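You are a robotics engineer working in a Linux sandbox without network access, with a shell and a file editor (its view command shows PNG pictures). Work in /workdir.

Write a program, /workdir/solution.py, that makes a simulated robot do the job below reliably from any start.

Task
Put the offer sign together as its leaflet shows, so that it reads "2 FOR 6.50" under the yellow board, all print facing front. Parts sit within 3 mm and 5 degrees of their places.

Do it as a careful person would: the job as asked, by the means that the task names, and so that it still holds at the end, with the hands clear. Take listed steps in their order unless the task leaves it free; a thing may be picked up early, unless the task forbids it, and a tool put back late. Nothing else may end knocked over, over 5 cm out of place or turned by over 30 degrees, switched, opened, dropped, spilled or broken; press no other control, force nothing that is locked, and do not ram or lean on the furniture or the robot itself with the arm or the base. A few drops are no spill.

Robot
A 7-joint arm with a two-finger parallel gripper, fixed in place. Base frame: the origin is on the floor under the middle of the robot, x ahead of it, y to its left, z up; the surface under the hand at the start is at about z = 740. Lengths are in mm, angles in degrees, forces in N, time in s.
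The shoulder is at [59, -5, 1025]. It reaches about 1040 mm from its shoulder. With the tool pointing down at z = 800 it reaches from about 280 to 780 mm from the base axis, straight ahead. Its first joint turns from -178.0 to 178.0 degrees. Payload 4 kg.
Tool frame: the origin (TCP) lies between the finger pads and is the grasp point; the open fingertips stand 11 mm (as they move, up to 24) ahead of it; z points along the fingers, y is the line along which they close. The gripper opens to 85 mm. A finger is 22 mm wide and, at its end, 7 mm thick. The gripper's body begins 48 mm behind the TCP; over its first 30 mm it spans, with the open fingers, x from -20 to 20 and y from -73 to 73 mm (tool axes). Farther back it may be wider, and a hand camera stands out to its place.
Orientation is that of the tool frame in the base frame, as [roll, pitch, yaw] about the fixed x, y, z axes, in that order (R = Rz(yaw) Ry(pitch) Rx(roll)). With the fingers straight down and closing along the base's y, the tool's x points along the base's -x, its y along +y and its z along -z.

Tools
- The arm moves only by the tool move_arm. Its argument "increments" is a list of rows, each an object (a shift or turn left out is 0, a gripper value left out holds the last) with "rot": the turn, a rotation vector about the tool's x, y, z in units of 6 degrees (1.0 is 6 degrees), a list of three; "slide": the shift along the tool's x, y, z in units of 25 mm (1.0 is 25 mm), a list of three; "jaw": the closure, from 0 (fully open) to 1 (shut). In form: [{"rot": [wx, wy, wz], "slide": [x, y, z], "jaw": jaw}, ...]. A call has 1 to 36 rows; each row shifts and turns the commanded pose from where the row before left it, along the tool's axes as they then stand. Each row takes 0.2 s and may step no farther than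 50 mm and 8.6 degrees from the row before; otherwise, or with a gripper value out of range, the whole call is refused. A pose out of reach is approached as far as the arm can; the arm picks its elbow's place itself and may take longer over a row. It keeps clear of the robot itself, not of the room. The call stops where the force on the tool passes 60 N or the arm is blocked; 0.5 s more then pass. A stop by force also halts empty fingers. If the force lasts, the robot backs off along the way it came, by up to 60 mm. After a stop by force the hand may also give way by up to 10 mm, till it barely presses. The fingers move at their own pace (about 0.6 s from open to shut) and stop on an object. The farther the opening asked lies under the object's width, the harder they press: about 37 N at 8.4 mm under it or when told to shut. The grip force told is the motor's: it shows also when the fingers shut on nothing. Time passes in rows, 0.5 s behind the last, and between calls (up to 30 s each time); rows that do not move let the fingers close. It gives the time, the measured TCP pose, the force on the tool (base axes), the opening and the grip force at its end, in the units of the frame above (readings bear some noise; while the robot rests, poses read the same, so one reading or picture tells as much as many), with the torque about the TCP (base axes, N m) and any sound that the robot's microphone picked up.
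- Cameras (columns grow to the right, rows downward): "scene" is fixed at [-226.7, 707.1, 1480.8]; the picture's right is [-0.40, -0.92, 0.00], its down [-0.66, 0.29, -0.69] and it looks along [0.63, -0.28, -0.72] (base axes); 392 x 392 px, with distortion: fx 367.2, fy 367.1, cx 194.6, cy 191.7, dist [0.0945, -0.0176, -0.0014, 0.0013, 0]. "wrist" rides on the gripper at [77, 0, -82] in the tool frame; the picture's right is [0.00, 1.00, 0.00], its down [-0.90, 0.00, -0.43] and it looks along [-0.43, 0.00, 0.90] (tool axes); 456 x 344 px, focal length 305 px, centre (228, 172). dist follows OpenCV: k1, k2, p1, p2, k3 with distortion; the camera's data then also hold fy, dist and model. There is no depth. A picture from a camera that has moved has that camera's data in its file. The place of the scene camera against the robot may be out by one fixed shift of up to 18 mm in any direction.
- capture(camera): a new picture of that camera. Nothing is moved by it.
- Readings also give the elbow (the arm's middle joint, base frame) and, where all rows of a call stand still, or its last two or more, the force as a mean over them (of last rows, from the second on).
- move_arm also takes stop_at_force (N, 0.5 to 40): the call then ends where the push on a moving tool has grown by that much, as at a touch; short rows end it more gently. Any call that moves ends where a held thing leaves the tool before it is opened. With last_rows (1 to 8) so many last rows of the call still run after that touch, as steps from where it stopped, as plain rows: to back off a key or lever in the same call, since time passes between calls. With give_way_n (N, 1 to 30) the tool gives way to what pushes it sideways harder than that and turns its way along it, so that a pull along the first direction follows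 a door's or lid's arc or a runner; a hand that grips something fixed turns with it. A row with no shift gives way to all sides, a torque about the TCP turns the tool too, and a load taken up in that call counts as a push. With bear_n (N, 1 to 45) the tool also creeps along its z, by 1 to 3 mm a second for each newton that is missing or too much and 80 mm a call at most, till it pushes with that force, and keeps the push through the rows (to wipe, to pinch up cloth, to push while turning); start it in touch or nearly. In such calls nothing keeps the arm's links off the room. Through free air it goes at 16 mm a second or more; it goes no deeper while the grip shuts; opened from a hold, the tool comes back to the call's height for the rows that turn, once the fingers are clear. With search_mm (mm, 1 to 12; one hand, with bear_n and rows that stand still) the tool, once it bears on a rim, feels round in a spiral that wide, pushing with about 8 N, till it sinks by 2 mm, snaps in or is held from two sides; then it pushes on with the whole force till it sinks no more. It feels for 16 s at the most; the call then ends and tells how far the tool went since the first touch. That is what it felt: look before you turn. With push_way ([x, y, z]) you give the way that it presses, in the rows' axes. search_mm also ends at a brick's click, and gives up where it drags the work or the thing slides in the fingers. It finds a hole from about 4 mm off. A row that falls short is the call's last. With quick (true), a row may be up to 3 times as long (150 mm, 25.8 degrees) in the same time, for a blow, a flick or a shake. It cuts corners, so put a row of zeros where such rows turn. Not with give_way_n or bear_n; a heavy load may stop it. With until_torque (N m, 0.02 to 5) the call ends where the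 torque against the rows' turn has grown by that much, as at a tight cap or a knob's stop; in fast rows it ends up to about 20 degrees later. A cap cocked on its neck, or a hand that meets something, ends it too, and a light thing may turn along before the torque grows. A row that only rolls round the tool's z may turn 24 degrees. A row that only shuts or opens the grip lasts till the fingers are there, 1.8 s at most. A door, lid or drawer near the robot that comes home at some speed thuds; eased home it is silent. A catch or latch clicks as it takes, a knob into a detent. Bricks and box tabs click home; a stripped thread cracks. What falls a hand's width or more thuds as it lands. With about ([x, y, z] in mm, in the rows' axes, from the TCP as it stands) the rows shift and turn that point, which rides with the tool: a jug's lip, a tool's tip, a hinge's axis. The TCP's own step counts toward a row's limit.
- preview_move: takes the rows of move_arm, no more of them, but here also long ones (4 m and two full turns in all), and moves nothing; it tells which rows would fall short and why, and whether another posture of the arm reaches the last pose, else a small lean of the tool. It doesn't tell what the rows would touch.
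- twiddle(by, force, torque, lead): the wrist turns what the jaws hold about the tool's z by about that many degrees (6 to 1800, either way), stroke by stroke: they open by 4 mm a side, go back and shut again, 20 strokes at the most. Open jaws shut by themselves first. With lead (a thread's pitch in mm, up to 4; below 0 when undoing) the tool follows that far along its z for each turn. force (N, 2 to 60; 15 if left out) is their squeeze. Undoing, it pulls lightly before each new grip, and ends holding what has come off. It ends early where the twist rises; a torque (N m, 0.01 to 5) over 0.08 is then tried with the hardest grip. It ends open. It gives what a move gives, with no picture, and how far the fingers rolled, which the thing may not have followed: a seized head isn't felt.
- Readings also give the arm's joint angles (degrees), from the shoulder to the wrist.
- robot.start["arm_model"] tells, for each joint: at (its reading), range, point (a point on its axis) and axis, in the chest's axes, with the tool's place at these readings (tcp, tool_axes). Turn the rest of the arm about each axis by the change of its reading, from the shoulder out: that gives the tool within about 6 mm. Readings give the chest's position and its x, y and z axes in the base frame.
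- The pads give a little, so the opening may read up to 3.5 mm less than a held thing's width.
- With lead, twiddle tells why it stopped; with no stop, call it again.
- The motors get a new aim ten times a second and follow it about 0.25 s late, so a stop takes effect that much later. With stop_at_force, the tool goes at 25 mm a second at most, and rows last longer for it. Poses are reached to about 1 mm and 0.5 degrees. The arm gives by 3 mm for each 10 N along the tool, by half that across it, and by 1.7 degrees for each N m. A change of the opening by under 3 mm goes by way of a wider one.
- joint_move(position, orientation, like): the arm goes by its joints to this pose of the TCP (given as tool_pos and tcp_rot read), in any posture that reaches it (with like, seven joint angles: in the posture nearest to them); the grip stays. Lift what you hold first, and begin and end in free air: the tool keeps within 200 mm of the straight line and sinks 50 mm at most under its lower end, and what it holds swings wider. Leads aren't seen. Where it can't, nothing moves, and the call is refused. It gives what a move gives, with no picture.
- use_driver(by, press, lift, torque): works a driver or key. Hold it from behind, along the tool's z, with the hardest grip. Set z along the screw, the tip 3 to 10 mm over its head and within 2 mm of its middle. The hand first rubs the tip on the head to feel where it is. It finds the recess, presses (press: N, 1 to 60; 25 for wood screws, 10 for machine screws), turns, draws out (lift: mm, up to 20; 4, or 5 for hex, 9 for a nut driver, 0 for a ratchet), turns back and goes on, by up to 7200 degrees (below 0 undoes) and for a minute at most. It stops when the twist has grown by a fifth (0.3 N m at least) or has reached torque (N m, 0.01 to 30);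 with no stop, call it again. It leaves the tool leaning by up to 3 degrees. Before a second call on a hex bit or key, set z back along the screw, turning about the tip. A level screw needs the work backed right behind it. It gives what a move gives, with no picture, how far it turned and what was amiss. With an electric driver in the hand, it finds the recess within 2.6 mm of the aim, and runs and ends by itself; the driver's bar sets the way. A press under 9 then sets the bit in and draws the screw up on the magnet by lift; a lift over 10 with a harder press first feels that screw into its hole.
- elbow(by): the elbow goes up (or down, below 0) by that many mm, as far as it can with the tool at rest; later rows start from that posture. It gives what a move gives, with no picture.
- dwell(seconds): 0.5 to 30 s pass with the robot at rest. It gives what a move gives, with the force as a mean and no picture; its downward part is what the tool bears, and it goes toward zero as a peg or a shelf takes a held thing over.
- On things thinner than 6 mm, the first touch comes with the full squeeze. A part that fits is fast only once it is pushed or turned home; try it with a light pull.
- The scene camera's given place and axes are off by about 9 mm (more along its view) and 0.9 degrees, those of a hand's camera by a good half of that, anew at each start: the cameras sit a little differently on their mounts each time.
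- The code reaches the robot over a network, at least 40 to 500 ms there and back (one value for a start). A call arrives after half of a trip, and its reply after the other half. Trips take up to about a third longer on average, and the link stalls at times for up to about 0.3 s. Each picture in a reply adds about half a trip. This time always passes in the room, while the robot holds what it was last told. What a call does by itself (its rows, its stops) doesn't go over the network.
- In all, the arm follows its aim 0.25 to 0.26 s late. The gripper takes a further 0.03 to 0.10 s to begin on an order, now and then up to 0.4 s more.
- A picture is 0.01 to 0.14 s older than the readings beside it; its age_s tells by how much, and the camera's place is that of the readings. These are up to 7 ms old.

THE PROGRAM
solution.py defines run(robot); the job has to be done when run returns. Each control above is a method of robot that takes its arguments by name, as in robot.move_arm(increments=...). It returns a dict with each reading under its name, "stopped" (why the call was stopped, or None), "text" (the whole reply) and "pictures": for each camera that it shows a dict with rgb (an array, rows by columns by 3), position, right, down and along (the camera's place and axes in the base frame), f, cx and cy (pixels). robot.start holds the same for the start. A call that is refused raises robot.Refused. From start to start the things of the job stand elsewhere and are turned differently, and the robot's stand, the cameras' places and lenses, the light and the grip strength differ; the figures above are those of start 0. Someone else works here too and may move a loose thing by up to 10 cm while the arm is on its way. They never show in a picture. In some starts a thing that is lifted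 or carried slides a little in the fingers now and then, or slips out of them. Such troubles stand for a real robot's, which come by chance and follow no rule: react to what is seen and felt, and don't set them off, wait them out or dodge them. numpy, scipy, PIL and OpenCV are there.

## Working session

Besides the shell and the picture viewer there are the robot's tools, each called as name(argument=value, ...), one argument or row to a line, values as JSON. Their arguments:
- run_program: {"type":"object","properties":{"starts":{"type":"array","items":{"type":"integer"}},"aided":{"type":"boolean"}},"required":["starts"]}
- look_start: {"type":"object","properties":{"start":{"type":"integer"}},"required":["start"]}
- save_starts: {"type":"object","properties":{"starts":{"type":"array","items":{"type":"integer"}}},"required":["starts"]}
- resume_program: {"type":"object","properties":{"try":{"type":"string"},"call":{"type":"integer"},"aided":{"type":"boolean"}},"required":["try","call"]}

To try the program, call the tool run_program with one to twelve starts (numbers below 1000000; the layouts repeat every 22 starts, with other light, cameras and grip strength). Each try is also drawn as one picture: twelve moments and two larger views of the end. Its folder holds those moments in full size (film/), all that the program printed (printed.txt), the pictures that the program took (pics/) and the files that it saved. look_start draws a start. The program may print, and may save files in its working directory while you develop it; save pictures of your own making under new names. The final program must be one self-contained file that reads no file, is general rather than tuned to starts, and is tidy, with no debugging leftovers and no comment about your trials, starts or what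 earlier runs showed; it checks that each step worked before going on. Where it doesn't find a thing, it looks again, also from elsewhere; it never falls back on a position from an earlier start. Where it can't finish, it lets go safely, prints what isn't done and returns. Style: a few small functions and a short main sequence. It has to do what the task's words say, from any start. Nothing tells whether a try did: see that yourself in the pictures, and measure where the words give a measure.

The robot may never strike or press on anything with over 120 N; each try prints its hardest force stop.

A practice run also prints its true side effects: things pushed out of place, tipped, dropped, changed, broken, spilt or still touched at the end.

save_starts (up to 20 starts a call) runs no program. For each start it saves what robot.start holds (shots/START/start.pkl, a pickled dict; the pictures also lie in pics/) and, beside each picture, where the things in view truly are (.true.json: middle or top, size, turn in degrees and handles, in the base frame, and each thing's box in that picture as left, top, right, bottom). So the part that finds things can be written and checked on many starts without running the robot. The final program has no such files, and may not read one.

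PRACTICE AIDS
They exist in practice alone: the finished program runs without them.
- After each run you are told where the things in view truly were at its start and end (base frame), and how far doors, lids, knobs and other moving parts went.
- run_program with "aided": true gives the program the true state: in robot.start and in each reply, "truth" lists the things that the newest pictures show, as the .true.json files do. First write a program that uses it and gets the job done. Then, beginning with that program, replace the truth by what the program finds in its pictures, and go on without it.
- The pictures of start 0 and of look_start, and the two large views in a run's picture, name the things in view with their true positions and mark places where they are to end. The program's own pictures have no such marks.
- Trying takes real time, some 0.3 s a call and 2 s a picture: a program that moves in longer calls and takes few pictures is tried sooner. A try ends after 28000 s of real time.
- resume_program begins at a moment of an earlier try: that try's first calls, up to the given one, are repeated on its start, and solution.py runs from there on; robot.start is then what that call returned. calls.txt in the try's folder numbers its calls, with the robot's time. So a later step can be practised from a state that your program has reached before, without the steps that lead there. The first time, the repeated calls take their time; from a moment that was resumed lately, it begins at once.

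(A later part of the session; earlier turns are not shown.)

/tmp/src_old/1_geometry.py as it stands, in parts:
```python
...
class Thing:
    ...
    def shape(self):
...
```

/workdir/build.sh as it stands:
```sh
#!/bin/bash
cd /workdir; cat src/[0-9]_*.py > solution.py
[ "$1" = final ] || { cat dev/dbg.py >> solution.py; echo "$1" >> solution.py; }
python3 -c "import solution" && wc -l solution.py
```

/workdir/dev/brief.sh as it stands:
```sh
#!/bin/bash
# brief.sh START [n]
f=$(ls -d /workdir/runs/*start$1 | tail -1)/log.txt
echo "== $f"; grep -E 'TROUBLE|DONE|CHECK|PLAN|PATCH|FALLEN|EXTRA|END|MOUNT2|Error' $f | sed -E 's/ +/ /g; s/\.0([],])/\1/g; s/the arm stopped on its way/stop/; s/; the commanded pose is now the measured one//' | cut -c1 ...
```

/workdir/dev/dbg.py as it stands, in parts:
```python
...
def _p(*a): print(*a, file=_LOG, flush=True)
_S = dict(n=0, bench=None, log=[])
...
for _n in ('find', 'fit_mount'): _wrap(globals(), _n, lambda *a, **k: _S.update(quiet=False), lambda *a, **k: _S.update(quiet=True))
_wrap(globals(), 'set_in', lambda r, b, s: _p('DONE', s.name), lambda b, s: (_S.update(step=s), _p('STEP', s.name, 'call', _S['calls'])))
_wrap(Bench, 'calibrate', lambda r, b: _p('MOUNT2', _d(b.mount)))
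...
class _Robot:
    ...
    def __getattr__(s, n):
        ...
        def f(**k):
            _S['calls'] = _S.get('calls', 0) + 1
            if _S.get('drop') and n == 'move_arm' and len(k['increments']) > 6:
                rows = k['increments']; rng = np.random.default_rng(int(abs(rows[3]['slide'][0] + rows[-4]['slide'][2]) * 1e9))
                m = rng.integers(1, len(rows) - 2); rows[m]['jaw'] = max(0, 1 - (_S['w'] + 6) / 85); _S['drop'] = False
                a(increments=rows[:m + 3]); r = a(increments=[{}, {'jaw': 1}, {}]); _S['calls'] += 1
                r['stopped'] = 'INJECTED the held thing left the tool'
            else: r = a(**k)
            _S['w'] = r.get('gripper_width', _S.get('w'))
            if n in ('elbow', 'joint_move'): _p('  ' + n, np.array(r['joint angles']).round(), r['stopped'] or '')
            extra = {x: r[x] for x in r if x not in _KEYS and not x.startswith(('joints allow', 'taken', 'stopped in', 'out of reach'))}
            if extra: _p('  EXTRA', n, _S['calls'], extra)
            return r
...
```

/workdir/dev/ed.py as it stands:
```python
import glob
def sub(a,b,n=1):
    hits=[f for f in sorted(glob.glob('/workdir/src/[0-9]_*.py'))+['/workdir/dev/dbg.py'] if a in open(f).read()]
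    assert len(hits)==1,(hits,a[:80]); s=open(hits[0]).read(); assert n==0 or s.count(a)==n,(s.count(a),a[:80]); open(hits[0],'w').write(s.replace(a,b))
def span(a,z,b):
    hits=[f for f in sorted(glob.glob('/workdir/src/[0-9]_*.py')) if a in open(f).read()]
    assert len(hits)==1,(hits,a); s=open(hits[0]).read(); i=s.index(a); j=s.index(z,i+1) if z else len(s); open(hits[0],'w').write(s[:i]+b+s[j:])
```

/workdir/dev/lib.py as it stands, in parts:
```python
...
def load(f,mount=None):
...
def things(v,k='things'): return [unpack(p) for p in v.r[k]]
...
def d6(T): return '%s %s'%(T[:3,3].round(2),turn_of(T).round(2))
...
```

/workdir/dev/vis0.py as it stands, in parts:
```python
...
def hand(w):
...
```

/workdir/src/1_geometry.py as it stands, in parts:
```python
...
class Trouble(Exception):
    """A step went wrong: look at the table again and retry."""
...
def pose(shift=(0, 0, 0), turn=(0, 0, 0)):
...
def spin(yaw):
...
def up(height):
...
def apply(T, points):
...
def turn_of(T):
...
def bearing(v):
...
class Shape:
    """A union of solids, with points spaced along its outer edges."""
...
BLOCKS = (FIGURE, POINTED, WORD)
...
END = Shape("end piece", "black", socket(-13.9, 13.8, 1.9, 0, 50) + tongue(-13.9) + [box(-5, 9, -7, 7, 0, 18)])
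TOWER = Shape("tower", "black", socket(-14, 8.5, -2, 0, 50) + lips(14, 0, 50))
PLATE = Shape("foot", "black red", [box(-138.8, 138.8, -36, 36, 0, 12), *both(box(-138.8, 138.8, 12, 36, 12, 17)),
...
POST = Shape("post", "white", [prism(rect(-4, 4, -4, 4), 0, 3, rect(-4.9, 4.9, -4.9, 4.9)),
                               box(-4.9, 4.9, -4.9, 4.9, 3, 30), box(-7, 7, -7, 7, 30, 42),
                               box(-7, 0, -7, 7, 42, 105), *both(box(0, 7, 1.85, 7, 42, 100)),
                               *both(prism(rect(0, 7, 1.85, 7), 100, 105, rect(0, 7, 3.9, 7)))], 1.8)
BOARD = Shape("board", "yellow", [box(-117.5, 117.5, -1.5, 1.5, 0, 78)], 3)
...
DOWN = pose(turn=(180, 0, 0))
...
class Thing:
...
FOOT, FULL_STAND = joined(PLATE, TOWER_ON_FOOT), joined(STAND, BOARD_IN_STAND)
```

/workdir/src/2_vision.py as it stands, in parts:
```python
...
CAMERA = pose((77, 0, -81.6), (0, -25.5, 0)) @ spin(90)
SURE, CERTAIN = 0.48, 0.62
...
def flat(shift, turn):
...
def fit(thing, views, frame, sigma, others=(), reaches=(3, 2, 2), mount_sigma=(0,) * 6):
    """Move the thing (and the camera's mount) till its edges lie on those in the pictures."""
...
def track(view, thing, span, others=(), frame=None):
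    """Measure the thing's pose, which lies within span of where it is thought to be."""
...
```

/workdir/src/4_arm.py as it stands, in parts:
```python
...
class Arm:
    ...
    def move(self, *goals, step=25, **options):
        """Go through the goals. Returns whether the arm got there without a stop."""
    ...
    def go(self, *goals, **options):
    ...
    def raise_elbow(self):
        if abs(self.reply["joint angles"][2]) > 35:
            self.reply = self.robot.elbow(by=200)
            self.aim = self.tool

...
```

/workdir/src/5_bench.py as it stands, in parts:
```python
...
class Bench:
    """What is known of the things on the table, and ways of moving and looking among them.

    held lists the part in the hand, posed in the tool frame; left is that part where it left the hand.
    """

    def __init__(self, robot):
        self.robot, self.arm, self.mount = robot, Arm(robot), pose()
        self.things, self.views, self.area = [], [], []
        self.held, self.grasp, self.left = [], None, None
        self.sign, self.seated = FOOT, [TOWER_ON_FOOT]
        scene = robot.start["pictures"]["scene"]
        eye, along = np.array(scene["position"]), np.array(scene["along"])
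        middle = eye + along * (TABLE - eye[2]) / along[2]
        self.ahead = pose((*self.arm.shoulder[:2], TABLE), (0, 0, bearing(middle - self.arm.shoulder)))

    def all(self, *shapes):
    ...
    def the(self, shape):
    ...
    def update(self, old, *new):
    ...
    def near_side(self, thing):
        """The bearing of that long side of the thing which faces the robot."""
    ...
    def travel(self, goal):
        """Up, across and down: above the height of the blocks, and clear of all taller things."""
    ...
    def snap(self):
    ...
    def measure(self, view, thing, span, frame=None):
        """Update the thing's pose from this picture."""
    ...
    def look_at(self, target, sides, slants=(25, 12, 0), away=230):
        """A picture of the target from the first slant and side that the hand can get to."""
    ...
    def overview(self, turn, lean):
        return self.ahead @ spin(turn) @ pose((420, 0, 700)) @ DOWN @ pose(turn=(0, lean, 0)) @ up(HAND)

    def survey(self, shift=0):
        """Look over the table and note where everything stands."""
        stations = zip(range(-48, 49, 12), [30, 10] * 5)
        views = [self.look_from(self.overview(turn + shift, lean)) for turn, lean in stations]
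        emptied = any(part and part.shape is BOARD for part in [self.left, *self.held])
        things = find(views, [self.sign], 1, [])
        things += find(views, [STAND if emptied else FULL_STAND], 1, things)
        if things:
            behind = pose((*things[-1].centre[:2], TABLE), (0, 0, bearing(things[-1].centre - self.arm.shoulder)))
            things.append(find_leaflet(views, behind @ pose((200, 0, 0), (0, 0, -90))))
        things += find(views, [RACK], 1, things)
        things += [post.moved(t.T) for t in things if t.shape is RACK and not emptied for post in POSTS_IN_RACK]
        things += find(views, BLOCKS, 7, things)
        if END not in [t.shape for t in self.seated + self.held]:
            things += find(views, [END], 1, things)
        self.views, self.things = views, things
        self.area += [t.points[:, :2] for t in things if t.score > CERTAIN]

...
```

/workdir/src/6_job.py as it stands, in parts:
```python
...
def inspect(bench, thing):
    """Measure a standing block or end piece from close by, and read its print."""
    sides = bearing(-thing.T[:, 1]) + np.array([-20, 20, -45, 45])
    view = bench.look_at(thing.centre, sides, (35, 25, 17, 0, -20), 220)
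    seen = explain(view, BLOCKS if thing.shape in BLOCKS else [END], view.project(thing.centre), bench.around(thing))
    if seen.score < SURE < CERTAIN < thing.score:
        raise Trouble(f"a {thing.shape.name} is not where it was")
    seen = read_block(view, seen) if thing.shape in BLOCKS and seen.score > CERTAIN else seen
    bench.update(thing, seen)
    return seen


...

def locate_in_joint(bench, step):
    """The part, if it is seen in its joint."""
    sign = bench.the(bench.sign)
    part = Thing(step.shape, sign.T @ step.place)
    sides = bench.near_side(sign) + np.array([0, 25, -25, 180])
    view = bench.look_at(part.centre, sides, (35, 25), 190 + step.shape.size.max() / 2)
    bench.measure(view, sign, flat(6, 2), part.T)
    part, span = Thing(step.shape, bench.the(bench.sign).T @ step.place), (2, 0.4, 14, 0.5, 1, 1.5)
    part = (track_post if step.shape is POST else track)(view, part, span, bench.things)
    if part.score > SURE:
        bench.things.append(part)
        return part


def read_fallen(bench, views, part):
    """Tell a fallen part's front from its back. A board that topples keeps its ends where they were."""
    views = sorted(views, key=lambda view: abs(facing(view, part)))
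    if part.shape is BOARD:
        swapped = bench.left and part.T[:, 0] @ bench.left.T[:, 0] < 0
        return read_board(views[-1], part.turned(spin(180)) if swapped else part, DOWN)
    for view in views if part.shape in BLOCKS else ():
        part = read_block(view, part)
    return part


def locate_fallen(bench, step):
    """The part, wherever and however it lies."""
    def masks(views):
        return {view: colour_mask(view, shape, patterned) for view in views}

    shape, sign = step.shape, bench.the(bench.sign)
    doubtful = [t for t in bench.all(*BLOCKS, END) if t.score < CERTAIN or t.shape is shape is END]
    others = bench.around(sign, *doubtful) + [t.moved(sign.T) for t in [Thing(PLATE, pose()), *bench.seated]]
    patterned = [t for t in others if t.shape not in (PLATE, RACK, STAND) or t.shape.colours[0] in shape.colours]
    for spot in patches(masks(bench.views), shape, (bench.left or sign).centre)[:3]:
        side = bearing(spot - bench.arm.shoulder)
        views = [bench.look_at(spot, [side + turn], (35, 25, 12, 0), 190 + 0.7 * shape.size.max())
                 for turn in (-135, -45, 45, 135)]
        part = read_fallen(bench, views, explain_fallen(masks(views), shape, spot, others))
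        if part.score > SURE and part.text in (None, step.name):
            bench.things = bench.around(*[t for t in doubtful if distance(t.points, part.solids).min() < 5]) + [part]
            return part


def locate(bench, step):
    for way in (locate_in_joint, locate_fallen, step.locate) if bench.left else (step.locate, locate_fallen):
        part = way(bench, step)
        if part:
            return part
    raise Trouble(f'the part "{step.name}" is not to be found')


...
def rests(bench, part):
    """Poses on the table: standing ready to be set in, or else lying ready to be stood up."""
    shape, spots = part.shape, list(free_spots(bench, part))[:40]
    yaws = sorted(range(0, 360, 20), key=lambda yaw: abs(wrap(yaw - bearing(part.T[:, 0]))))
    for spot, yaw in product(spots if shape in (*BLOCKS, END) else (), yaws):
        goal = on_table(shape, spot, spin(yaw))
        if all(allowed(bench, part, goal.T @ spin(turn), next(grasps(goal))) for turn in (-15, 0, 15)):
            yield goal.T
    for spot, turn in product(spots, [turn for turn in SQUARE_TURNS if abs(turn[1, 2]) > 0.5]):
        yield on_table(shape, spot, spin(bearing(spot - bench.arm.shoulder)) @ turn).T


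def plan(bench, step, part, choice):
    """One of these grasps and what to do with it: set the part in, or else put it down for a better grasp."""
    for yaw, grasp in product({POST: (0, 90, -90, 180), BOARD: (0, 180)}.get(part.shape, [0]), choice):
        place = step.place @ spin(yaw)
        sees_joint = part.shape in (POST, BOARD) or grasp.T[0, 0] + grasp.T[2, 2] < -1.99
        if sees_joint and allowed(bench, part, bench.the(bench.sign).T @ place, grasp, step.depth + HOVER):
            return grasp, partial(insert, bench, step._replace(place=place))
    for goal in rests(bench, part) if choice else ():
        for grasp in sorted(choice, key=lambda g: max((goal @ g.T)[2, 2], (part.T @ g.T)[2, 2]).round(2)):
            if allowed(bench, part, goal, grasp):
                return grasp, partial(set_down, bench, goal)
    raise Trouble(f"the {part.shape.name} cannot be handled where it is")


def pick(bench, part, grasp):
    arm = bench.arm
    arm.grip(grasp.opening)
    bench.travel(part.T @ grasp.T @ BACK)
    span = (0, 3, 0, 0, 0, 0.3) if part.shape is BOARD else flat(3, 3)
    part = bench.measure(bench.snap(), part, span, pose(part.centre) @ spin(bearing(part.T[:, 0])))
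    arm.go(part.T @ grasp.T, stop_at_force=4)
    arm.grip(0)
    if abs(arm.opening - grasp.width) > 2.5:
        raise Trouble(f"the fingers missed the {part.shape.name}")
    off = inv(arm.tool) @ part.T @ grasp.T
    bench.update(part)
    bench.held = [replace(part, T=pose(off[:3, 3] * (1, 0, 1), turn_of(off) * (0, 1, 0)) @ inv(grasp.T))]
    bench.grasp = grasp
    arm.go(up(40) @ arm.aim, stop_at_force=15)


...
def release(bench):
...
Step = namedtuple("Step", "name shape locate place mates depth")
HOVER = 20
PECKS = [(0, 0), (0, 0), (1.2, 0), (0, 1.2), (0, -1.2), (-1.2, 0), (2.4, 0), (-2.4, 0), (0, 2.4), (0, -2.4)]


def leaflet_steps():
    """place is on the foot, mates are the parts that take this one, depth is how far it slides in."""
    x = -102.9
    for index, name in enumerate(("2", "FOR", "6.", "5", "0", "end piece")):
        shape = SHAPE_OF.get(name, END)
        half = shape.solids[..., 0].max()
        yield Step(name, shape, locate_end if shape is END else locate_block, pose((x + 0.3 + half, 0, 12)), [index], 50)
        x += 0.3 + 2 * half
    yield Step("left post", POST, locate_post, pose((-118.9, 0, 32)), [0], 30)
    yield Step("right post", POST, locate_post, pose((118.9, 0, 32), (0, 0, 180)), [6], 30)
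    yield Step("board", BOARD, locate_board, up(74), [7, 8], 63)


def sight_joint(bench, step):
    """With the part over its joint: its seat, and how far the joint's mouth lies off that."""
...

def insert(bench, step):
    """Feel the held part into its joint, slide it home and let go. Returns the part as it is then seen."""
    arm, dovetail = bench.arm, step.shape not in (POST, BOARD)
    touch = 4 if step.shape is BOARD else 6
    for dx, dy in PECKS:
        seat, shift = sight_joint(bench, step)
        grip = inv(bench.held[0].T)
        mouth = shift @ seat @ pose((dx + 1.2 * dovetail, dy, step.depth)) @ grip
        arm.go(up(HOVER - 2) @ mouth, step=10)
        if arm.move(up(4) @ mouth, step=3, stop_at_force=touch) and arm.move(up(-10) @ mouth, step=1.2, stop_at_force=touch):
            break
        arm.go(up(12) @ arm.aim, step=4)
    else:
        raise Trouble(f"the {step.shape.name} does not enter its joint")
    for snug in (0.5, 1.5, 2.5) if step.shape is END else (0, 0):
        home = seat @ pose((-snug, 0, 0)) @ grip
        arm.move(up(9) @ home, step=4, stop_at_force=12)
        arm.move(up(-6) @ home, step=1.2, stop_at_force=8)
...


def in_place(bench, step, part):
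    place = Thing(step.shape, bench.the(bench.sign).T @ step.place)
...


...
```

View /workdir/pics/b.png

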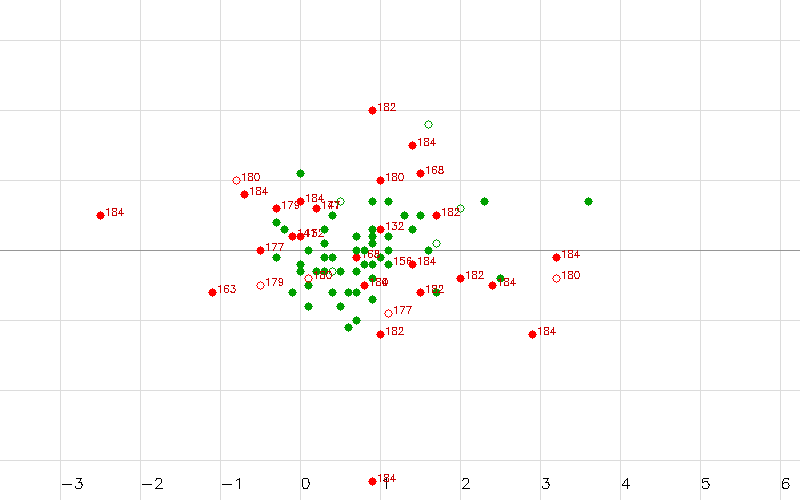

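View /workdir/pics/a.png

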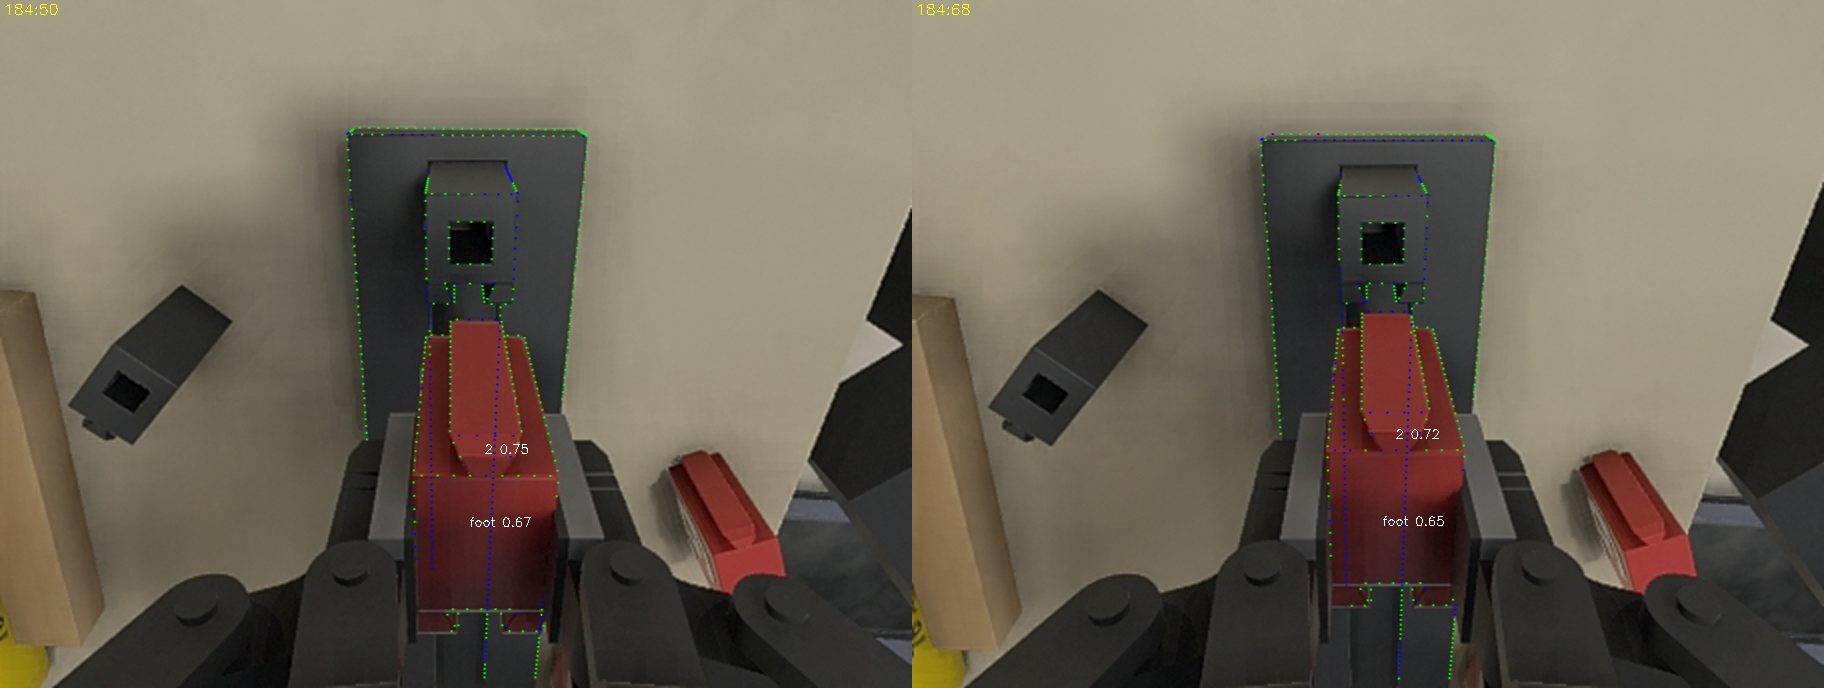

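```bash
cd /workdir && cat > dev/x1.py <<'E'
def _run(robot):
    b = Bench(robot); a = b.arm
    T = b.ahead @ pose((560, 0, 220), (0, 0, 90)) @ DOWN
    b.travel(T); a.raise_elbow(); a.move(T)
    cmd = a.tool
    def step(tag, d, n=1, **k):
        nonlocal cmd
        a.reply = robot.move_arm(increments=[{"slide": list(np.array(d) / 25 / n)}] * n + [{}, {}], **k)
        cmd = cmd @ pose(d); e = inv(cmd) @ a.tool
        return '%s%s' % (e[:3, 3].round(1), turn_of(e).round(1)[:2])
    for tag, d, n, k, alt in [('zero', (0, 0, 0), 1, {}, 0), ('x.2', (.2, 0, 0), 1, {}, 0), ('y.2', (0, .2, 0), 1, {}, 0), ('z.5', (0, 0, .5), 1, {}, 0), ('z1', (0, 0, 1), 1, {}, 0),
                      ('z2', (0, 0, 2), 2, {}, 0), ('z2f', (0, 0, 2), 2, dict(stop_at_force=4), 0), ('z4alt', (0, 0, 4), 3, {}, 1), ('z4altf', (0, 0, 4), 3, dict(stop_at_force=4), 1), ('z14alt', (0, 0, 14), 10, dict(stop_at_force=4), 1)]:
        _p(tag, *[step(tag, np.array(d) * (-1) ** (i * alt), n, **k) for i in range(8)])
E
./build.sh "$(cat dev/x1.py)"
```

```text
1271 solution.py
```

run_program(
  starts=[0],
  aided=true,
)

```text
start 0: the program ran to its end; ended at 157 s after 83 calls; force stops 0; side effects: none; picture: runs/016_start0/film.png
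truly, at the start (base frame, mm): sign foot middle [332.0, 477.0, 771.0], turned -47.0 degrees; figure two block middle [219.0, 327.0, 765.0], turned -30.0 degrees; word block middle [214.0, 633.0, 765.0], turned 27.0 degrees; figure six block middle [576.0, 226.0, 765.0], turned -29.0 degrees; figure five block middle [445.0, 593.0, 765.0], turned 152.0 degrees; figure zero block middle [317.0, 328.0, 765.0], turned -178.0 degrees; end piece middle [99.0, 563.0, 765.0], turned -49.0 degrees; grooved post middle [556.0, 491.0, 798.0], turned -136.0 degrees; grooved post middle [592.0, 454.0, 798.0], turned -136.0 degrees; offer board middle [432.0, 512.0, 785.0], turned -44.0 degrees; figure three block middle [483.0, 281.0, 765.0], turned -40.0 degrees; pen carton middle [559.0, 99.0, 749.0], turned 44.0 degrees; index tab carton middle [672.0, 205.0, 749.0], turned 49.0 degrees; brown mailer left inner wall middle [654.0, 47.0, 741.0], turned to 0.0 degrees (shut 90.0, open 0.0); brown mailer left wall top middle [677.0, 23.0, 741.0], turned to 0.0 degrees (shut 90.0, open 0.0); brown mailer left front ear middle [650.0, -67.0, 741.0], turned to -0.0 degrees (shut 90.0, open 0.0)
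truly, at the end (base frame, mm): sign foot middle [332.0, 477.0, 771.0], turned -47.0 degrees; figure two block middle [219.0, 327.0, 765.0], turned -30.0 degrees; word block middle [214.0, 633.0, 765.0], turned 27.0 degrees; figure six block middle [576.0, 226.0, 765.0], turned -29.0 degrees; figure five block middle [445.0, 593.0, 765.0], turned 152.0 degrees; figure zero block middle [317.0, 328.0, 765.0], turned -178.0 degrees; end piece middle [99.0, 563.0, 765.0], turned -49.0 degrees; grooved post middle [556.0, 491.0, 798.0], turned -136.0 degrees; grooved post middle [592.0, 454.0, 798.0], turned -136.0 degrees; offer board middle [432.0, 512.0, 785.0], turned -44.0 degrees; card holder middle [432.0, 511.0, 751.0], turned -44.0 degrees; figure three block middle [483.0, 281.0, 765.0], turned -40.0 degrees; post holder middle [574.0, 473.0, 755.0], turned -46.0 degrees; figure eight block middle [158.0, 430.0, 765.0], turned -50.0 degrees; sign leaflet middle [530.0, 745.0, 873.0], turned -48.0 degrees; index tab carton middle [672.0, 205.0, 749.0], turned 49.0 degrees
truly, parts that move: brown mailer left inner wall turns from 90 (shut) to 0 (open) degrees: 0 at the start, 0 to 0 on the way, 0 at the end; brown mailer left wall top turns from 90 (shut) to 0 (open) degrees: 0 at the start, 0 to 0 on the way, 0 at the end; brown mailer left front ear turns from 90 (shut) to 0 (open) degrees: -0 at the start, -0 to -0 on the way, -0 at the end
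```

```bash
cd /workdir && cat runs/016*/log.txt | sed -E 's/ +/ /g; s/\[ /[/g; s/ \]/]/g'
```

```text
 elbow [-7. 19. -38. 93. 12. 73. 146.] 
zero [0. 0. 0.][-0. 0.] [0. 0. 0.][-0. 0.] [0. 0. 0.][-0. 0.] [0. 0. 0.][-0. 0.] [0. 0. 0.][-0. 0.] [0. 0. 0.][-0. 0.] [0. 0. 0.][-0. 0.] [0. 0. 0.][-0. 0.]
x.2 [-0.2 0. 0.][-0. 0.] [0.6 -0.5 -1.][-0. 0.] [0.4 -0.5 -0.9][-0. 0.] [0.2 -0.5 -0.9][-0. 0.] [0. -0.5 -0.9][-0. 0.] [-0.2 -0.5 -0.9][-0. 0.] [-0.4 -0.5 -0.9][-0. 0.] [0.2 -0.6 -1.][-0. 0.]
y.2 [0.2 -0.8 -0.9][-0. 0.] [0.2 -1. -0.9][-0. 0.] [0.2 -1.2 -0.9][-0. 0.] [0.6 -0.4 -0.7][-0. 0.] [0.6 -0.6 -0.8][-0. 0.] [0.6 -0.7 -0.8][-0. 0.] [0.6 -0.9 -0.8][-0. 0.] [0.8 -0.3 -1.1][-0. 0.]
z.5 [1.1 -0.4 -0.3][-0. 0.] [-0. -0.2 -1.][-0. 0.] [0.1 -0.2 -0.4][-0. 0.] [0.1 -0.2 -1.][-0. 0.] [-0. 0.1 -0.6][-0. 0.] [-0. 0.1 -1.2][-0. 0.] [0.1 -0. -0.4][-0. 0.] [0.1 -0. -1.][-0. 0.]
z1 [-0.1 -0.1 -1.][-0. 0.] [-0. 0.1 -1.3][-0. 0.] [0.5 -0.2 -0.6][-0. 0.] [0.4 0.1 -0.5][-0. 0.] [0.3 -0.1 -0.4][-0. 0.] [0.3 -0.1 -0.4][-0. 0.] [0.4 -0.4 -0.4][-0. 0.] [0.3 -0.1 -0.6][-0. 0.]
z2 [-0.1 -0.7 -0.1][-0. 0.] [0.2 -0.8 -0.4][-0. 0.] [-0.1 -0.6 -0.1][-0. 0.] [0.2 -0.6 -0.4][-0. 0.] [0.2 -0.2 -0.2][-0. 0.] [0.4 -0.1 -0.2][-0. 0.] [0.2 -0.4 -0.4][-0. 0.] [0.2 -0.9 -0.5][-0. 0.]
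z2f [0.4 -0.5 -0.2][-0. 0.] [0.1 -0.6 -0.9][-0. 0.] [0.3 -0.4 -0.6][-0. 0.] [0.1 -0.2 -1.7][-0. 0.] [0.5 -0. -1.5][-0. 0.] [0.4 -0.4 -0.6][-0. 0.] [-0.4 -0. -0.5][-0. 0.] [-0.4 0. -0.1][-0. 0.]
z4alt [0.1 -0.1 -0.5][-0. 0.] [0.1 -0.2 -0.5][-0. 0.] [0.1 -0.2 -0.5][-0. 0.] [0.2 -0.2 -0.4][-0. 0.] [0.1 -0.1 -0.7][-0. 0.] [0.2 -0.2 -0.5][-0. 0.] [0.3 -0.1 -0.2][-0. 0.] [0.1 -0.3 -0.4][-0. 0.]
z4altf [0.5 -0.5 -0.2][-0. 0.] [0.2 -0.4 -0.7][-0. 0.] [0.4 -0.3 -0.8][-0. 0.] [0.3 -0.6 -0.7][-0. 0.] [-0.3 -0.4 -0.4][-0. 0.] [-0.2 -0.5 -0.5][-0. 0.] [-0.1 -0.2 -0.7][-0. 0.] [-0.1 -0.3 -0.4][-0. 0.]
z14alt [-0.1 0. -0.8][-0. 0.] [-0. -0.7 -0.3][-0. 0.] [0. 0.2 -0.9][-0. 0.] [0.2 -0.4 -0.9][-0. 0.] [0.1 -0. -0.5][-0. 0.] [0. -0.5 -0.7][-0. 0.] [-0.2 -0.4 -0.6][-0. 0.] [-0.2 -0.6 -0.5][-0. 0.]
END cpu 0 pics 0 calls 83
```

```bash
cd /workdir && cat > dev/x1.py <<'E'
def _run(robot):
    b = Bench(robot); a = b.arm
    F = pose((332, 477, 740), (0, 0, -47.2))
    T = F @ pose((-88, 0, 130)) @ spin(180) @ DOWN
    b.things = [Thing(FOOT, F)]
    b.travel(up(100) @ T); a.raise_elbow(); a.move(T)
    cmd = T; out = []
    for d, k in [((0, 0, 0), 0)] + [((.3, 0, 0), 0)] * 4 + [((0, .3, 0), 0)] * 4 + [((-.6, -.6, 0), 0)] * 2 + [((0, 0, 2), 0), ((0, 0, 14), 1), ((0, 0, 4), 1), ((0, 0, -12), 0), ((0, 0, -8), 0), ((1, 1, 2), 0), ((0, 0, 14), 1), ((0, 0, 4), 1), ((-1, -1, -20), 0)]:
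        n = int(norm(d) / 2) + 1
        a.reply = robot.move_arm(increments=[{"slide": list(np.array(d) / 25 / n)}] * n + [{}, {}], **(dict(stop_at_force=4) if k else {}))
        cmd = cmd @ pose(d); v = b.snap(); out.append((cmd, a.tool, v.tool))
    _pk.dump(out, open('x.pkl', 'wb'))
E
./build.sh "$(cat dev/x1.py)"; cat > dev/t8.py <<'E'
exec(open('/workdir/dev/lib.py').read())
R=sorted(glob.glob('/workdir/runs/017*'))[-1]; X=pickle.load(open(R+'/x.pkl','rb'))
F=Thing(FOOT,pose((332,477,740),(0,0,-47.2))); F0=None
for i,(cmd,tool,vt) in enumerate(X):
    v=load(R+'/v%03d.pkl'%(i+1)); v.given=cmd@CAMERA
    fr=F.T@pose((-103,0,62))
    F=track(v,F,(12,12,9,0,0,1.5) if F0 is None else (2,2,2,0,0,.3),frame=fr); F=fit(F,[v],fr,(2,2,2,0,0,.3))
    if F0 is None: F0=F.T@pose((-103,0,62))
    true=-cmd[:3,:3].T@((F.T@pose((-103,0,62)))[:3,3]-F0[:3,3])
    print((inv(X[0][0])@cmd)[:3,3],'seen-cmd',true,'%.2f'%F.score,'tool-cmd',d6(inv(cmd)@tool),'cam-cmd',d6(inv(cmd)@vt))
E
```

```text
1270 solution.py
```

run_program(
  starts=[0],
  aided=true,
)

```text
start 0: the program ran to its end; ended at 63 s after 43 calls; force stops 0; side effects: none; picture: runs/017_start0/film.png
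truly, at the start (base frame, mm): sign foot middle [332.0, 477.0, 771.0], turned -47.0 degrees; figure two block middle [219.0, 327.0, 765.0], turned -30.0 degrees; word block middle [214.0, 633.0, 765.0], turned 27.0 degrees; figure six block middle [576.0, 226.0, 765.0], turned -29.0 degrees; figure five block middle [445.0, 593.0, 765.0], turned 152.0 degrees; figure zero block middle [317.0, 328.0, 765.0], turned -178.0 degrees; end piece middle [99.0, 563.0, 765.0], turned -49.0 degrees; grooved post middle [556.0, 491.0, 798.0], turned -136.0 degrees; grooved post middle [592.0, 454.0, 798.0], turned -136.0 degrees; offer board middle [432.0, 512.0, 785.0], turned -44.0 degrees; figure three block middle [483.0, 281.0, 765.0], turned -40.0 degrees; pen carton middle [559.0, 99.0, 749.0], turned 44.0 degrees; index tab carton middle [672.0, 205.0, 749.0], turned 49.0 degrees; brown mailer left inner wall middle [654.0, 47.0, 741.0], turned to 0.0 degrees (shut 90.0, open 0.0); brown mailer left wall top middle [677.0, 23.0, 741.0], turned to 0.0 degrees (shut 90.0, open 0.0); brown mailer left front ear middle [650.0, -67.0, 741.0], turned to -0.0 degrees (shut 90.0, open 0.0)
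truly, at the end (base frame, mm): sign foot middle [332.0, 477.0, 771.0], turned -47.0 degrees; figure two block middle [219.0, 327.0, 765.0], turned -30.0 degrees; word block middle [214.0, 633.0, 765.0], turned 27.0 degrees; figure six block middle [576.0, 226.0, 765.0], turned -29.0 degrees; figure five block middle [445.0, 593.0, 765.0], turned 152.0 degrees; figure zero block middle [317.0, 328.0, 765.0], turned -178.0 degrees; end piece middle [99.0, 563.0, 765.0], turned -49.0 degrees; offer board middle [432.0, 512.0, 785.0], turned -44.0 degrees; figure eight block middle [158.0, 430.0, 765.0], turned -50.0 degrees; card holder middle [432.0, 511.0, 751.0], turned -44.0 degrees; sign leaflet middle [530.0, 745.0, 873.0], turned -48.0 degrees; figure three block middle [483.0, 281.0, 765.0], turned -40.0 degrees
truly, parts that move: brown mailer left inner wall turns from 90 (shut) to 0 (open) degrees: 0 at the start, 0 to 0 on the way, 0 at the end; brown mailer left wall top turns from 90 (shut) to 0 (open) degrees: 0 at the start, 0 to 0 on the way, 0 at the end; brown mailer left front ear turns from 90 (shut) to 0 (open) degrees: -0 at the start, -0 to -0 on the way, -0 at the end
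```

```bash
cd /workdir && python3 dev/t8.py | sed -E 's/ +/ /g'
```

```text
[0. 0. 0.] seen-cmd [0. 0. 0.] 0.73 tool-cmd [-0.1 0.44 -0.1 ] [-0.3 -0.2 -0.1] cam-cmd [ 0.06 1.08 -0.11] [-0.32 -0.23 -0.19]
[0.3 0. 0. ] seen-cmd [ 0.05 0.01 -0.13] 0.75 tool-cmd [-0.4 0.44 -0.1 ] [-0.3 -0.2 -0.1] cam-cmd [-0.24 1.08 -0.11] [-0.32 -0.23 -0.19]
[0.6 0. 0. ] seen-cmd [-0.22 -0.01 -0.15] 0.74 tool-cmd [-0.7 0.44 -0.1 ] [-0.3 -0.2 -0.1] cam-cmd [-0.54 1.08 -0.11] [-0.32 -0.23 -0.19]
[0.9 0. 0. ] seen-cmd [-0.54 0. -0.16] 0.75 tool-cmd [-1. 0.44 -0.1 ] [-0.3 -0.2 -0.1] cam-cmd [-0.84 1.08 -0.11] [-0.32 -0.23 -0.19]
[1.2 0. 0. ] seen-cmd [-0.47 -0.39 0.02] 0.75 tool-cmd [-0.25 0.05 0.1 ] [-0.3 -0.2 -0.1] cam-cmd [-0.39 0.58 -0.22] [-0.35 -0.24 -0.17]
[1.2 0.3 0. ] seen-cmd [-0.46 -0.69 0.02] 0.75 tool-cmd [-0.25 -0.25 0.1 ] [-0.3 -0.2 -0.1] cam-cmd [-0.33 0.2 -0.23] [-0.35 -0.24 -0.17]
[1.2 0.6 0. ] seen-cmd [ 0.29 -0.08 -0.13] 0.74 tool-cmd [0.07 0.43 0.1 ] [-0.3 -0.2 -0.1] cam-cmd [0.2 0.96 0.06] [-0.34 -0.25 -0.2 ]
[1.2 0.9 0. ] seen-cmd [ 0.24 -0.37 -0.07] 0.73 tool-cmd [0.07 0.13 0. ] [-0.3 -0.2 -0.1] cam-cmd [0.13 0.73 0.06] [-0.34 -0.25 -0.2 ]
[1.2 1.2 0. ] seen-cmd [ 0.28 -0.67 -0.07] 0.74 tool-cmd [ 0.07 -0.17 0. ] [-0.3 -0.2 -0.1] cam-cmd [0.13 0.43 0.06] [-0.34 -0.25 -0.19]
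[0.6 0.6 0. ] seen-cmd [-0.44 -0.33 0.25] 0.75 tool-cmd [-0.54 0.12 0.1 ] [-0.3 -0.2 -0.1] cam-cmd [-0.62 0.71 0.47] [-0.33 -0.25 -0.19]
[0. 0. 0.] seen-cmd [-0.34 -0.61 0.19] 0.76 tool-cmd [-0.4 -0.11 0.1 ] [-0.3 -0.2 -0.1] cam-cmd [-0.28 0.25 -0.14] [-0.34 -0.25 -0.17]
[0. 0. 2.] seen-cmd [-0.32 -0.38 0.4 ] 0.76 tool-cmd [-0.11 0.16 0.6 ] [-0.3 -0.2 -0.1] cam-cmd [-0.27 0.44 0.27] [-0.36 -0.25 -0.19]
[ 0. 0. 16.] seen-cmd [ 0.63 -0.26 0.37] 0.73 tool-cmd [0.39 0.21 0.9 ] [-0.3 -0.2 -0.1] cam-cmd [0.1 0.56 0.37] [-0.32 -0.24 -0.17]
[ 0. 0. 20.] seen-cmd [ 0.66 -0.41 0.55] 0.73 tool-cmd [0.1 0.08 0.9 ] [-0.3 -0.2 -0.1] cam-cmd [-0.11 0.51 0.88] [-0.33 -0.24 -0.18]
[0. 0. 8.] seen-cmd [ 0.34 -0.29 0.66] 0.74 tool-cmd [-0.04 0.09 0.6 ] [-0.3 -0.2 -0.1] cam-cmd [-0.33 0.76 0.77] [-0.35 -0.25 -0.18]
[0. 0. 0.] seen-cmd [-0.52 -0.29 0.78] 0.76 tool-cmd [-0.6 0.25 0.6 ] [-0.3 -0.2 -0.1] cam-cmd [-0.54 0.86 0.86] [-0.34 -0.25 -0.19]
[1. 1. 2.] seen-cmd [-0.57 0.32 0.86] 0.74 tool-cmd [-0.83 0.78 1.1 ] [-0.3 -0.2 -0.1] cam-cmd [-1.13 1.36 0.67] [-0.35 -0.25 -0.21]
[ 1. 1. 16.] seen-cmd [0.07 0.2 1.27] 0.73 tool-cmd [-0.14 0.33 1.6 ] [-0.3 -0.2 -0.1] cam-cmd [-0.21 1.09 1.18] [-0.35 -0.24 -0.19]
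[ 1. 1. 20.] seen-cmd [ 0.53 -0.28 0.87] 0.74 tool-cmd [-0.23 -0.16 1.1 ] [-0.3 -0.2 -0.1] cam-cmd [-0.22 0.49 1.19] [-0.34 -0.23 -0.18]
[0. 0. 0.] seen-cmd [ 0.01 -0.58 1.14] 0.76 tool-cmd [0.03 0.01 0.8 ] [-0.3 -0.2 -0.1] cam-cmd [0.18 0.53 0.99] [-0.33 -0.23 -0.19]
```

```bash
cd /workdir && python3 - <<'E'
exec(open('dev/ed.py').read())
sub("('joints allow', 'taken',","('joints allow', 'stops so', 'taken',")
sub("""            _S['calls'] = _S.get('calls', 0) + 1
""","""            _S['calls'] = _S.get('calls', 0) + 1
            if _S['calls'] - _S.get('done', 0) > 280: raise RuntimeError('too many calls')
""")
sub("lambda r, b, s: _p('DONE', s.name)","lambda r, b, s: (_p('DONE', s.name), _S.update(done=_S['calls']))")
sub('''"joint angles"][2]) > 35''','''"joint angles"][2]) > 28''')
sub("pose((420, 0, 700))","pose((445, 0, 690))")
sub("[30, 10] * 5","[27, 7] * 5")
sub("""    if seen.score < SURE < CERTAIN < thing.score:
        raise Trouble(f"a {thing.shape.name} is not where it was")
""","""    if seen.score < SURE and thing.score > CERTAIN and not bench.fresh:
        raise Trouble(f"a {thing.shape.name} is not where it was")
""")
sub("self.things, self.views, self.area = [], [], []","self.things, self.views, self.area, self.fresh = [], [], [], False")
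sub("self.views, self.things = views, things","self.views, self.things, self.fresh = views, things, True")
sub("    bench.grasp = grasp\n","    bench.grasp, bench.fresh = grasp, False\n")
sub("left is that part where it left the hand.\n","left is that part where it left the hand.\n    fresh tells that nothing has been handled since the last survey.\n")
span("def locate_in_joint(","def read_fallen(",'''def locate_in_joint(bench, step):
    """The part, if two pictures show it in or just above its place."""
    sign, views = bench.the(bench.sign), []
    part = Thing(step.shape, sign.T @ step.place)
    for side, slant in (bearing(sign.T[:, 0]), 15), (bench.near_side(sign), 35):
        sides = side + np.array([0, 25, -25, 180])
        views.append(bench.look_at(part.centre, sides, (slant, slant - 10), 190 + step.shape.size.max() / 2))
        sign = bench.measure(views[-1], sign, flat(8, 2), part.T)
    part = Thing(step.shape, sign.T @ step.place)
    part = (track_post if step.shape is POST else track)(views[-1], part, (6, 0.4, 8, 0.5, 1, 1.5), bench.things)
    part = fit(part, views, pose(part.centre), (1, 1, 1, 1, 1, 1), bench.things)
    if part.score > SURE:
        bench.things.append(part)
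        return part


''')
sub("doubtful = [t for t in bench.all(*BLOCKS, END) if t.score < CERTAIN or t.shape is shape is END]","doubtful = [t for t in bench.all(*BLOCKS, END) if t.shape.name == shape.name and not t.text]")
sub("        if part.score > SURE and part.text in (None, step.name):","        right = part.text == step.name if part.text or shape in BLOCKS and part.upright else True\n        if right and part.score > SURE:")
sub("    for way in (locate_in_joint, locate_fallen, step.locate) if bench.left else (step.locate, locate_fallen):\n",
"""    ways = [step.locate, locate_fallen]
    if bench.left:
        ways = [locate_in_joint] + (ways if step.shape in DOVETAILED else ways[::-1])
    for way in ways:
""")
sub("TOWER = Shape(","DOVETAILED = (*BLOCKS, END)\nTOWER = Shape(")
sub("bench.all(*BLOCKS, END)","bench.all(*DOVETAILED)")
sub("shape in (*BLOCKS, END) else","shape in DOVETAILED else")
sub("part.shape in (POST, BOARD) or grasp","part.shape not in DOVETAILED or grasp")
span("PECKS = ","\n\n\ndef leaflet","")
sub("HOVER = 20\n\n","HOVER = 20\n")
span("def insert(","def in_place(",'''def enter(bench, step):
    """Dab the held part on its joint, in a widening spiral, till it goes in. Returns its seat."""
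    arm = bench.arm
    play, spread = (0.5, 0.35) if step.shape in DOVETAILED else (0, 0.8)
    for count in range(14):
        seat, shift = sight_joint(bench, step)
        offset = apply(spin(137.5 * count), (spread * np.sqrt(count), 0, step.depth)) + (play, 0, 0)
        mouth = shift @ seat @ pose(offset) @ inv(bench.held[0].T)
        arm.go(up(HOVER - 2) @ mouth, step=10)
        if all(arm.move(up(z) @ mouth, step=pace, stop_at_force=4) for z, pace in ((4, 3), (-12, 1.2))):
            if (arm.tool - mouth)[:, 3] @ seat[:, 0] < 1.7 or step.shape not in DOVETAILED:
                return seat
        arm.go(up(HOVER) @ mouth, step=4)
    raise Trouble(f"the {step.shape.name} does not enter its joint")


def insert(bench, step):
    """Slide the held part home and let go. Returns the part as it is then seen."""
    arm, seat = bench.arm, enter(bench, step)
    for snug in (0, 1.5) if step.shape in DOVETAILED else (0, 0):
        home = seat @ pose((-snug, 0, 0)) @ inv(bench.held[0].T)
        arm.move(up(9) @ home, step=4, stop_at_force=10)
        arm.move(up(-6) @ home, step=1.2, stop_at_force=8)
        if (arm.tool - home)[2, 3] < 3:
            break
    release(bench)
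    return locate_in_joint(bench, step)


''')
E
dev/brief.sh 193 400 | grep -v EXTRA | sed -n '3,36p'; ./build.sh '_DROPS = ["2", "FOR", "5", "end piece", "left post", "right post"]'
```

```text
MOUNT2 [-3.6 -1. -2.8] [-0.5 -0.1 -0. ]
 PLAN 2 [210.4 437.2 740. ] [ 0. 0. 81.9] 40 grasps -> set_down [235.7 407.5 740. ] [ 0. 0. 100.]
TROUBLE stop (INJECTED the held thing left the tool) call 126
 CHECK 2 absent
 PATCHES near [228. 416. 829.] []
 PLAN 2 [209.1 438.9 740. ] [ 0. 0. 81.8] 40 grasps -> set_down [235.7 407.5 740. ] [ 0. 0. 100.]
 PLAN 2 [235.7 407.5 740. ] [ 0. 0. 100.] 50 grasps -> insert joint 0
 CHECK 2 0.73 [-0. -0.4 0.5] [ 0.5 -0.2 0.2]
DONE 2
 PLAN FOR [ 8.7 537.6 740. ] [ -0. -0. -124.7] 56 grasps -> insert joint 0
TROUBLE stop (INJECTED the held thing left the tool) call 201
TROUBLE the foot is not where it was call 228
 CHECK FOR 0.67 [ 0.4 0.3 -1. ] [-0.7 0. 0.6]
DONE FOR
 PLAN 6. [328.6 265.4 740. ] [ 0. 0. 47.7] 44 grasps -> set_down [329.4 302.9 740. ] [ 0. 0. 20.]
TROUBLE stop (stopped in row 5: the held thing left the tool) call 266
 CHECK 6. absent
 PATCHES near [327. 262. 805.] []
 PLAN 6. [340.3 276.7 740. ] [ 0. 0. 54.8] 46 grasps -> set_down [340.5 319.7 740. ] [ 0. 0. 80.]
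 PLAN 6. [340.5 319.7 740. ] [ 0. 0. 80.] 40 grasps -> insert joint 0
TROUBLE stop (stopped in row 7: the held thing left the tool) call 315
 CHECK 6. absent
 PATCHES near [340. 321. 855.] []
 PLAN 6. [339.2 313. 740. ] [ 0. 0. 81.6] 40 grasps -> insert joint 0
 CHECK 6. 0.67 [ 0.5 0.6 -0.9] [-0.2 -0.2 0.3]
DONE 6.
 PLAN 5 [175. 678.5 740. ] [ 0. 0. 15.9] 36 grasps -> insert joint 0
TROUBLE stop (INJECTED the held thing left the tool) call 382
 CHECK 5 0.53 [ 0.3 0.3 -14. ] [ 0.6 -0.5 -0.8]
 PLAN block34 [370.8 429.6 738. ] [ 0.4 -0.7 -42.1] 2 grasps -> insert joint 0
TROUBLE the block is not where it was call 412
TROUBLE stop (stopped in row 3: the arm was blocked (arm near the robot's body)) call 426
 CHECK 5 0.55 [ 0. -0.1 -13.4] [ 0.5 -0.3 -0.1]
 PLAN block34 [370.2 429.4 738.6] [ 0.4 -0.5 -41.4] 4 grasps -> insert joint 0
1272 solution.py
```

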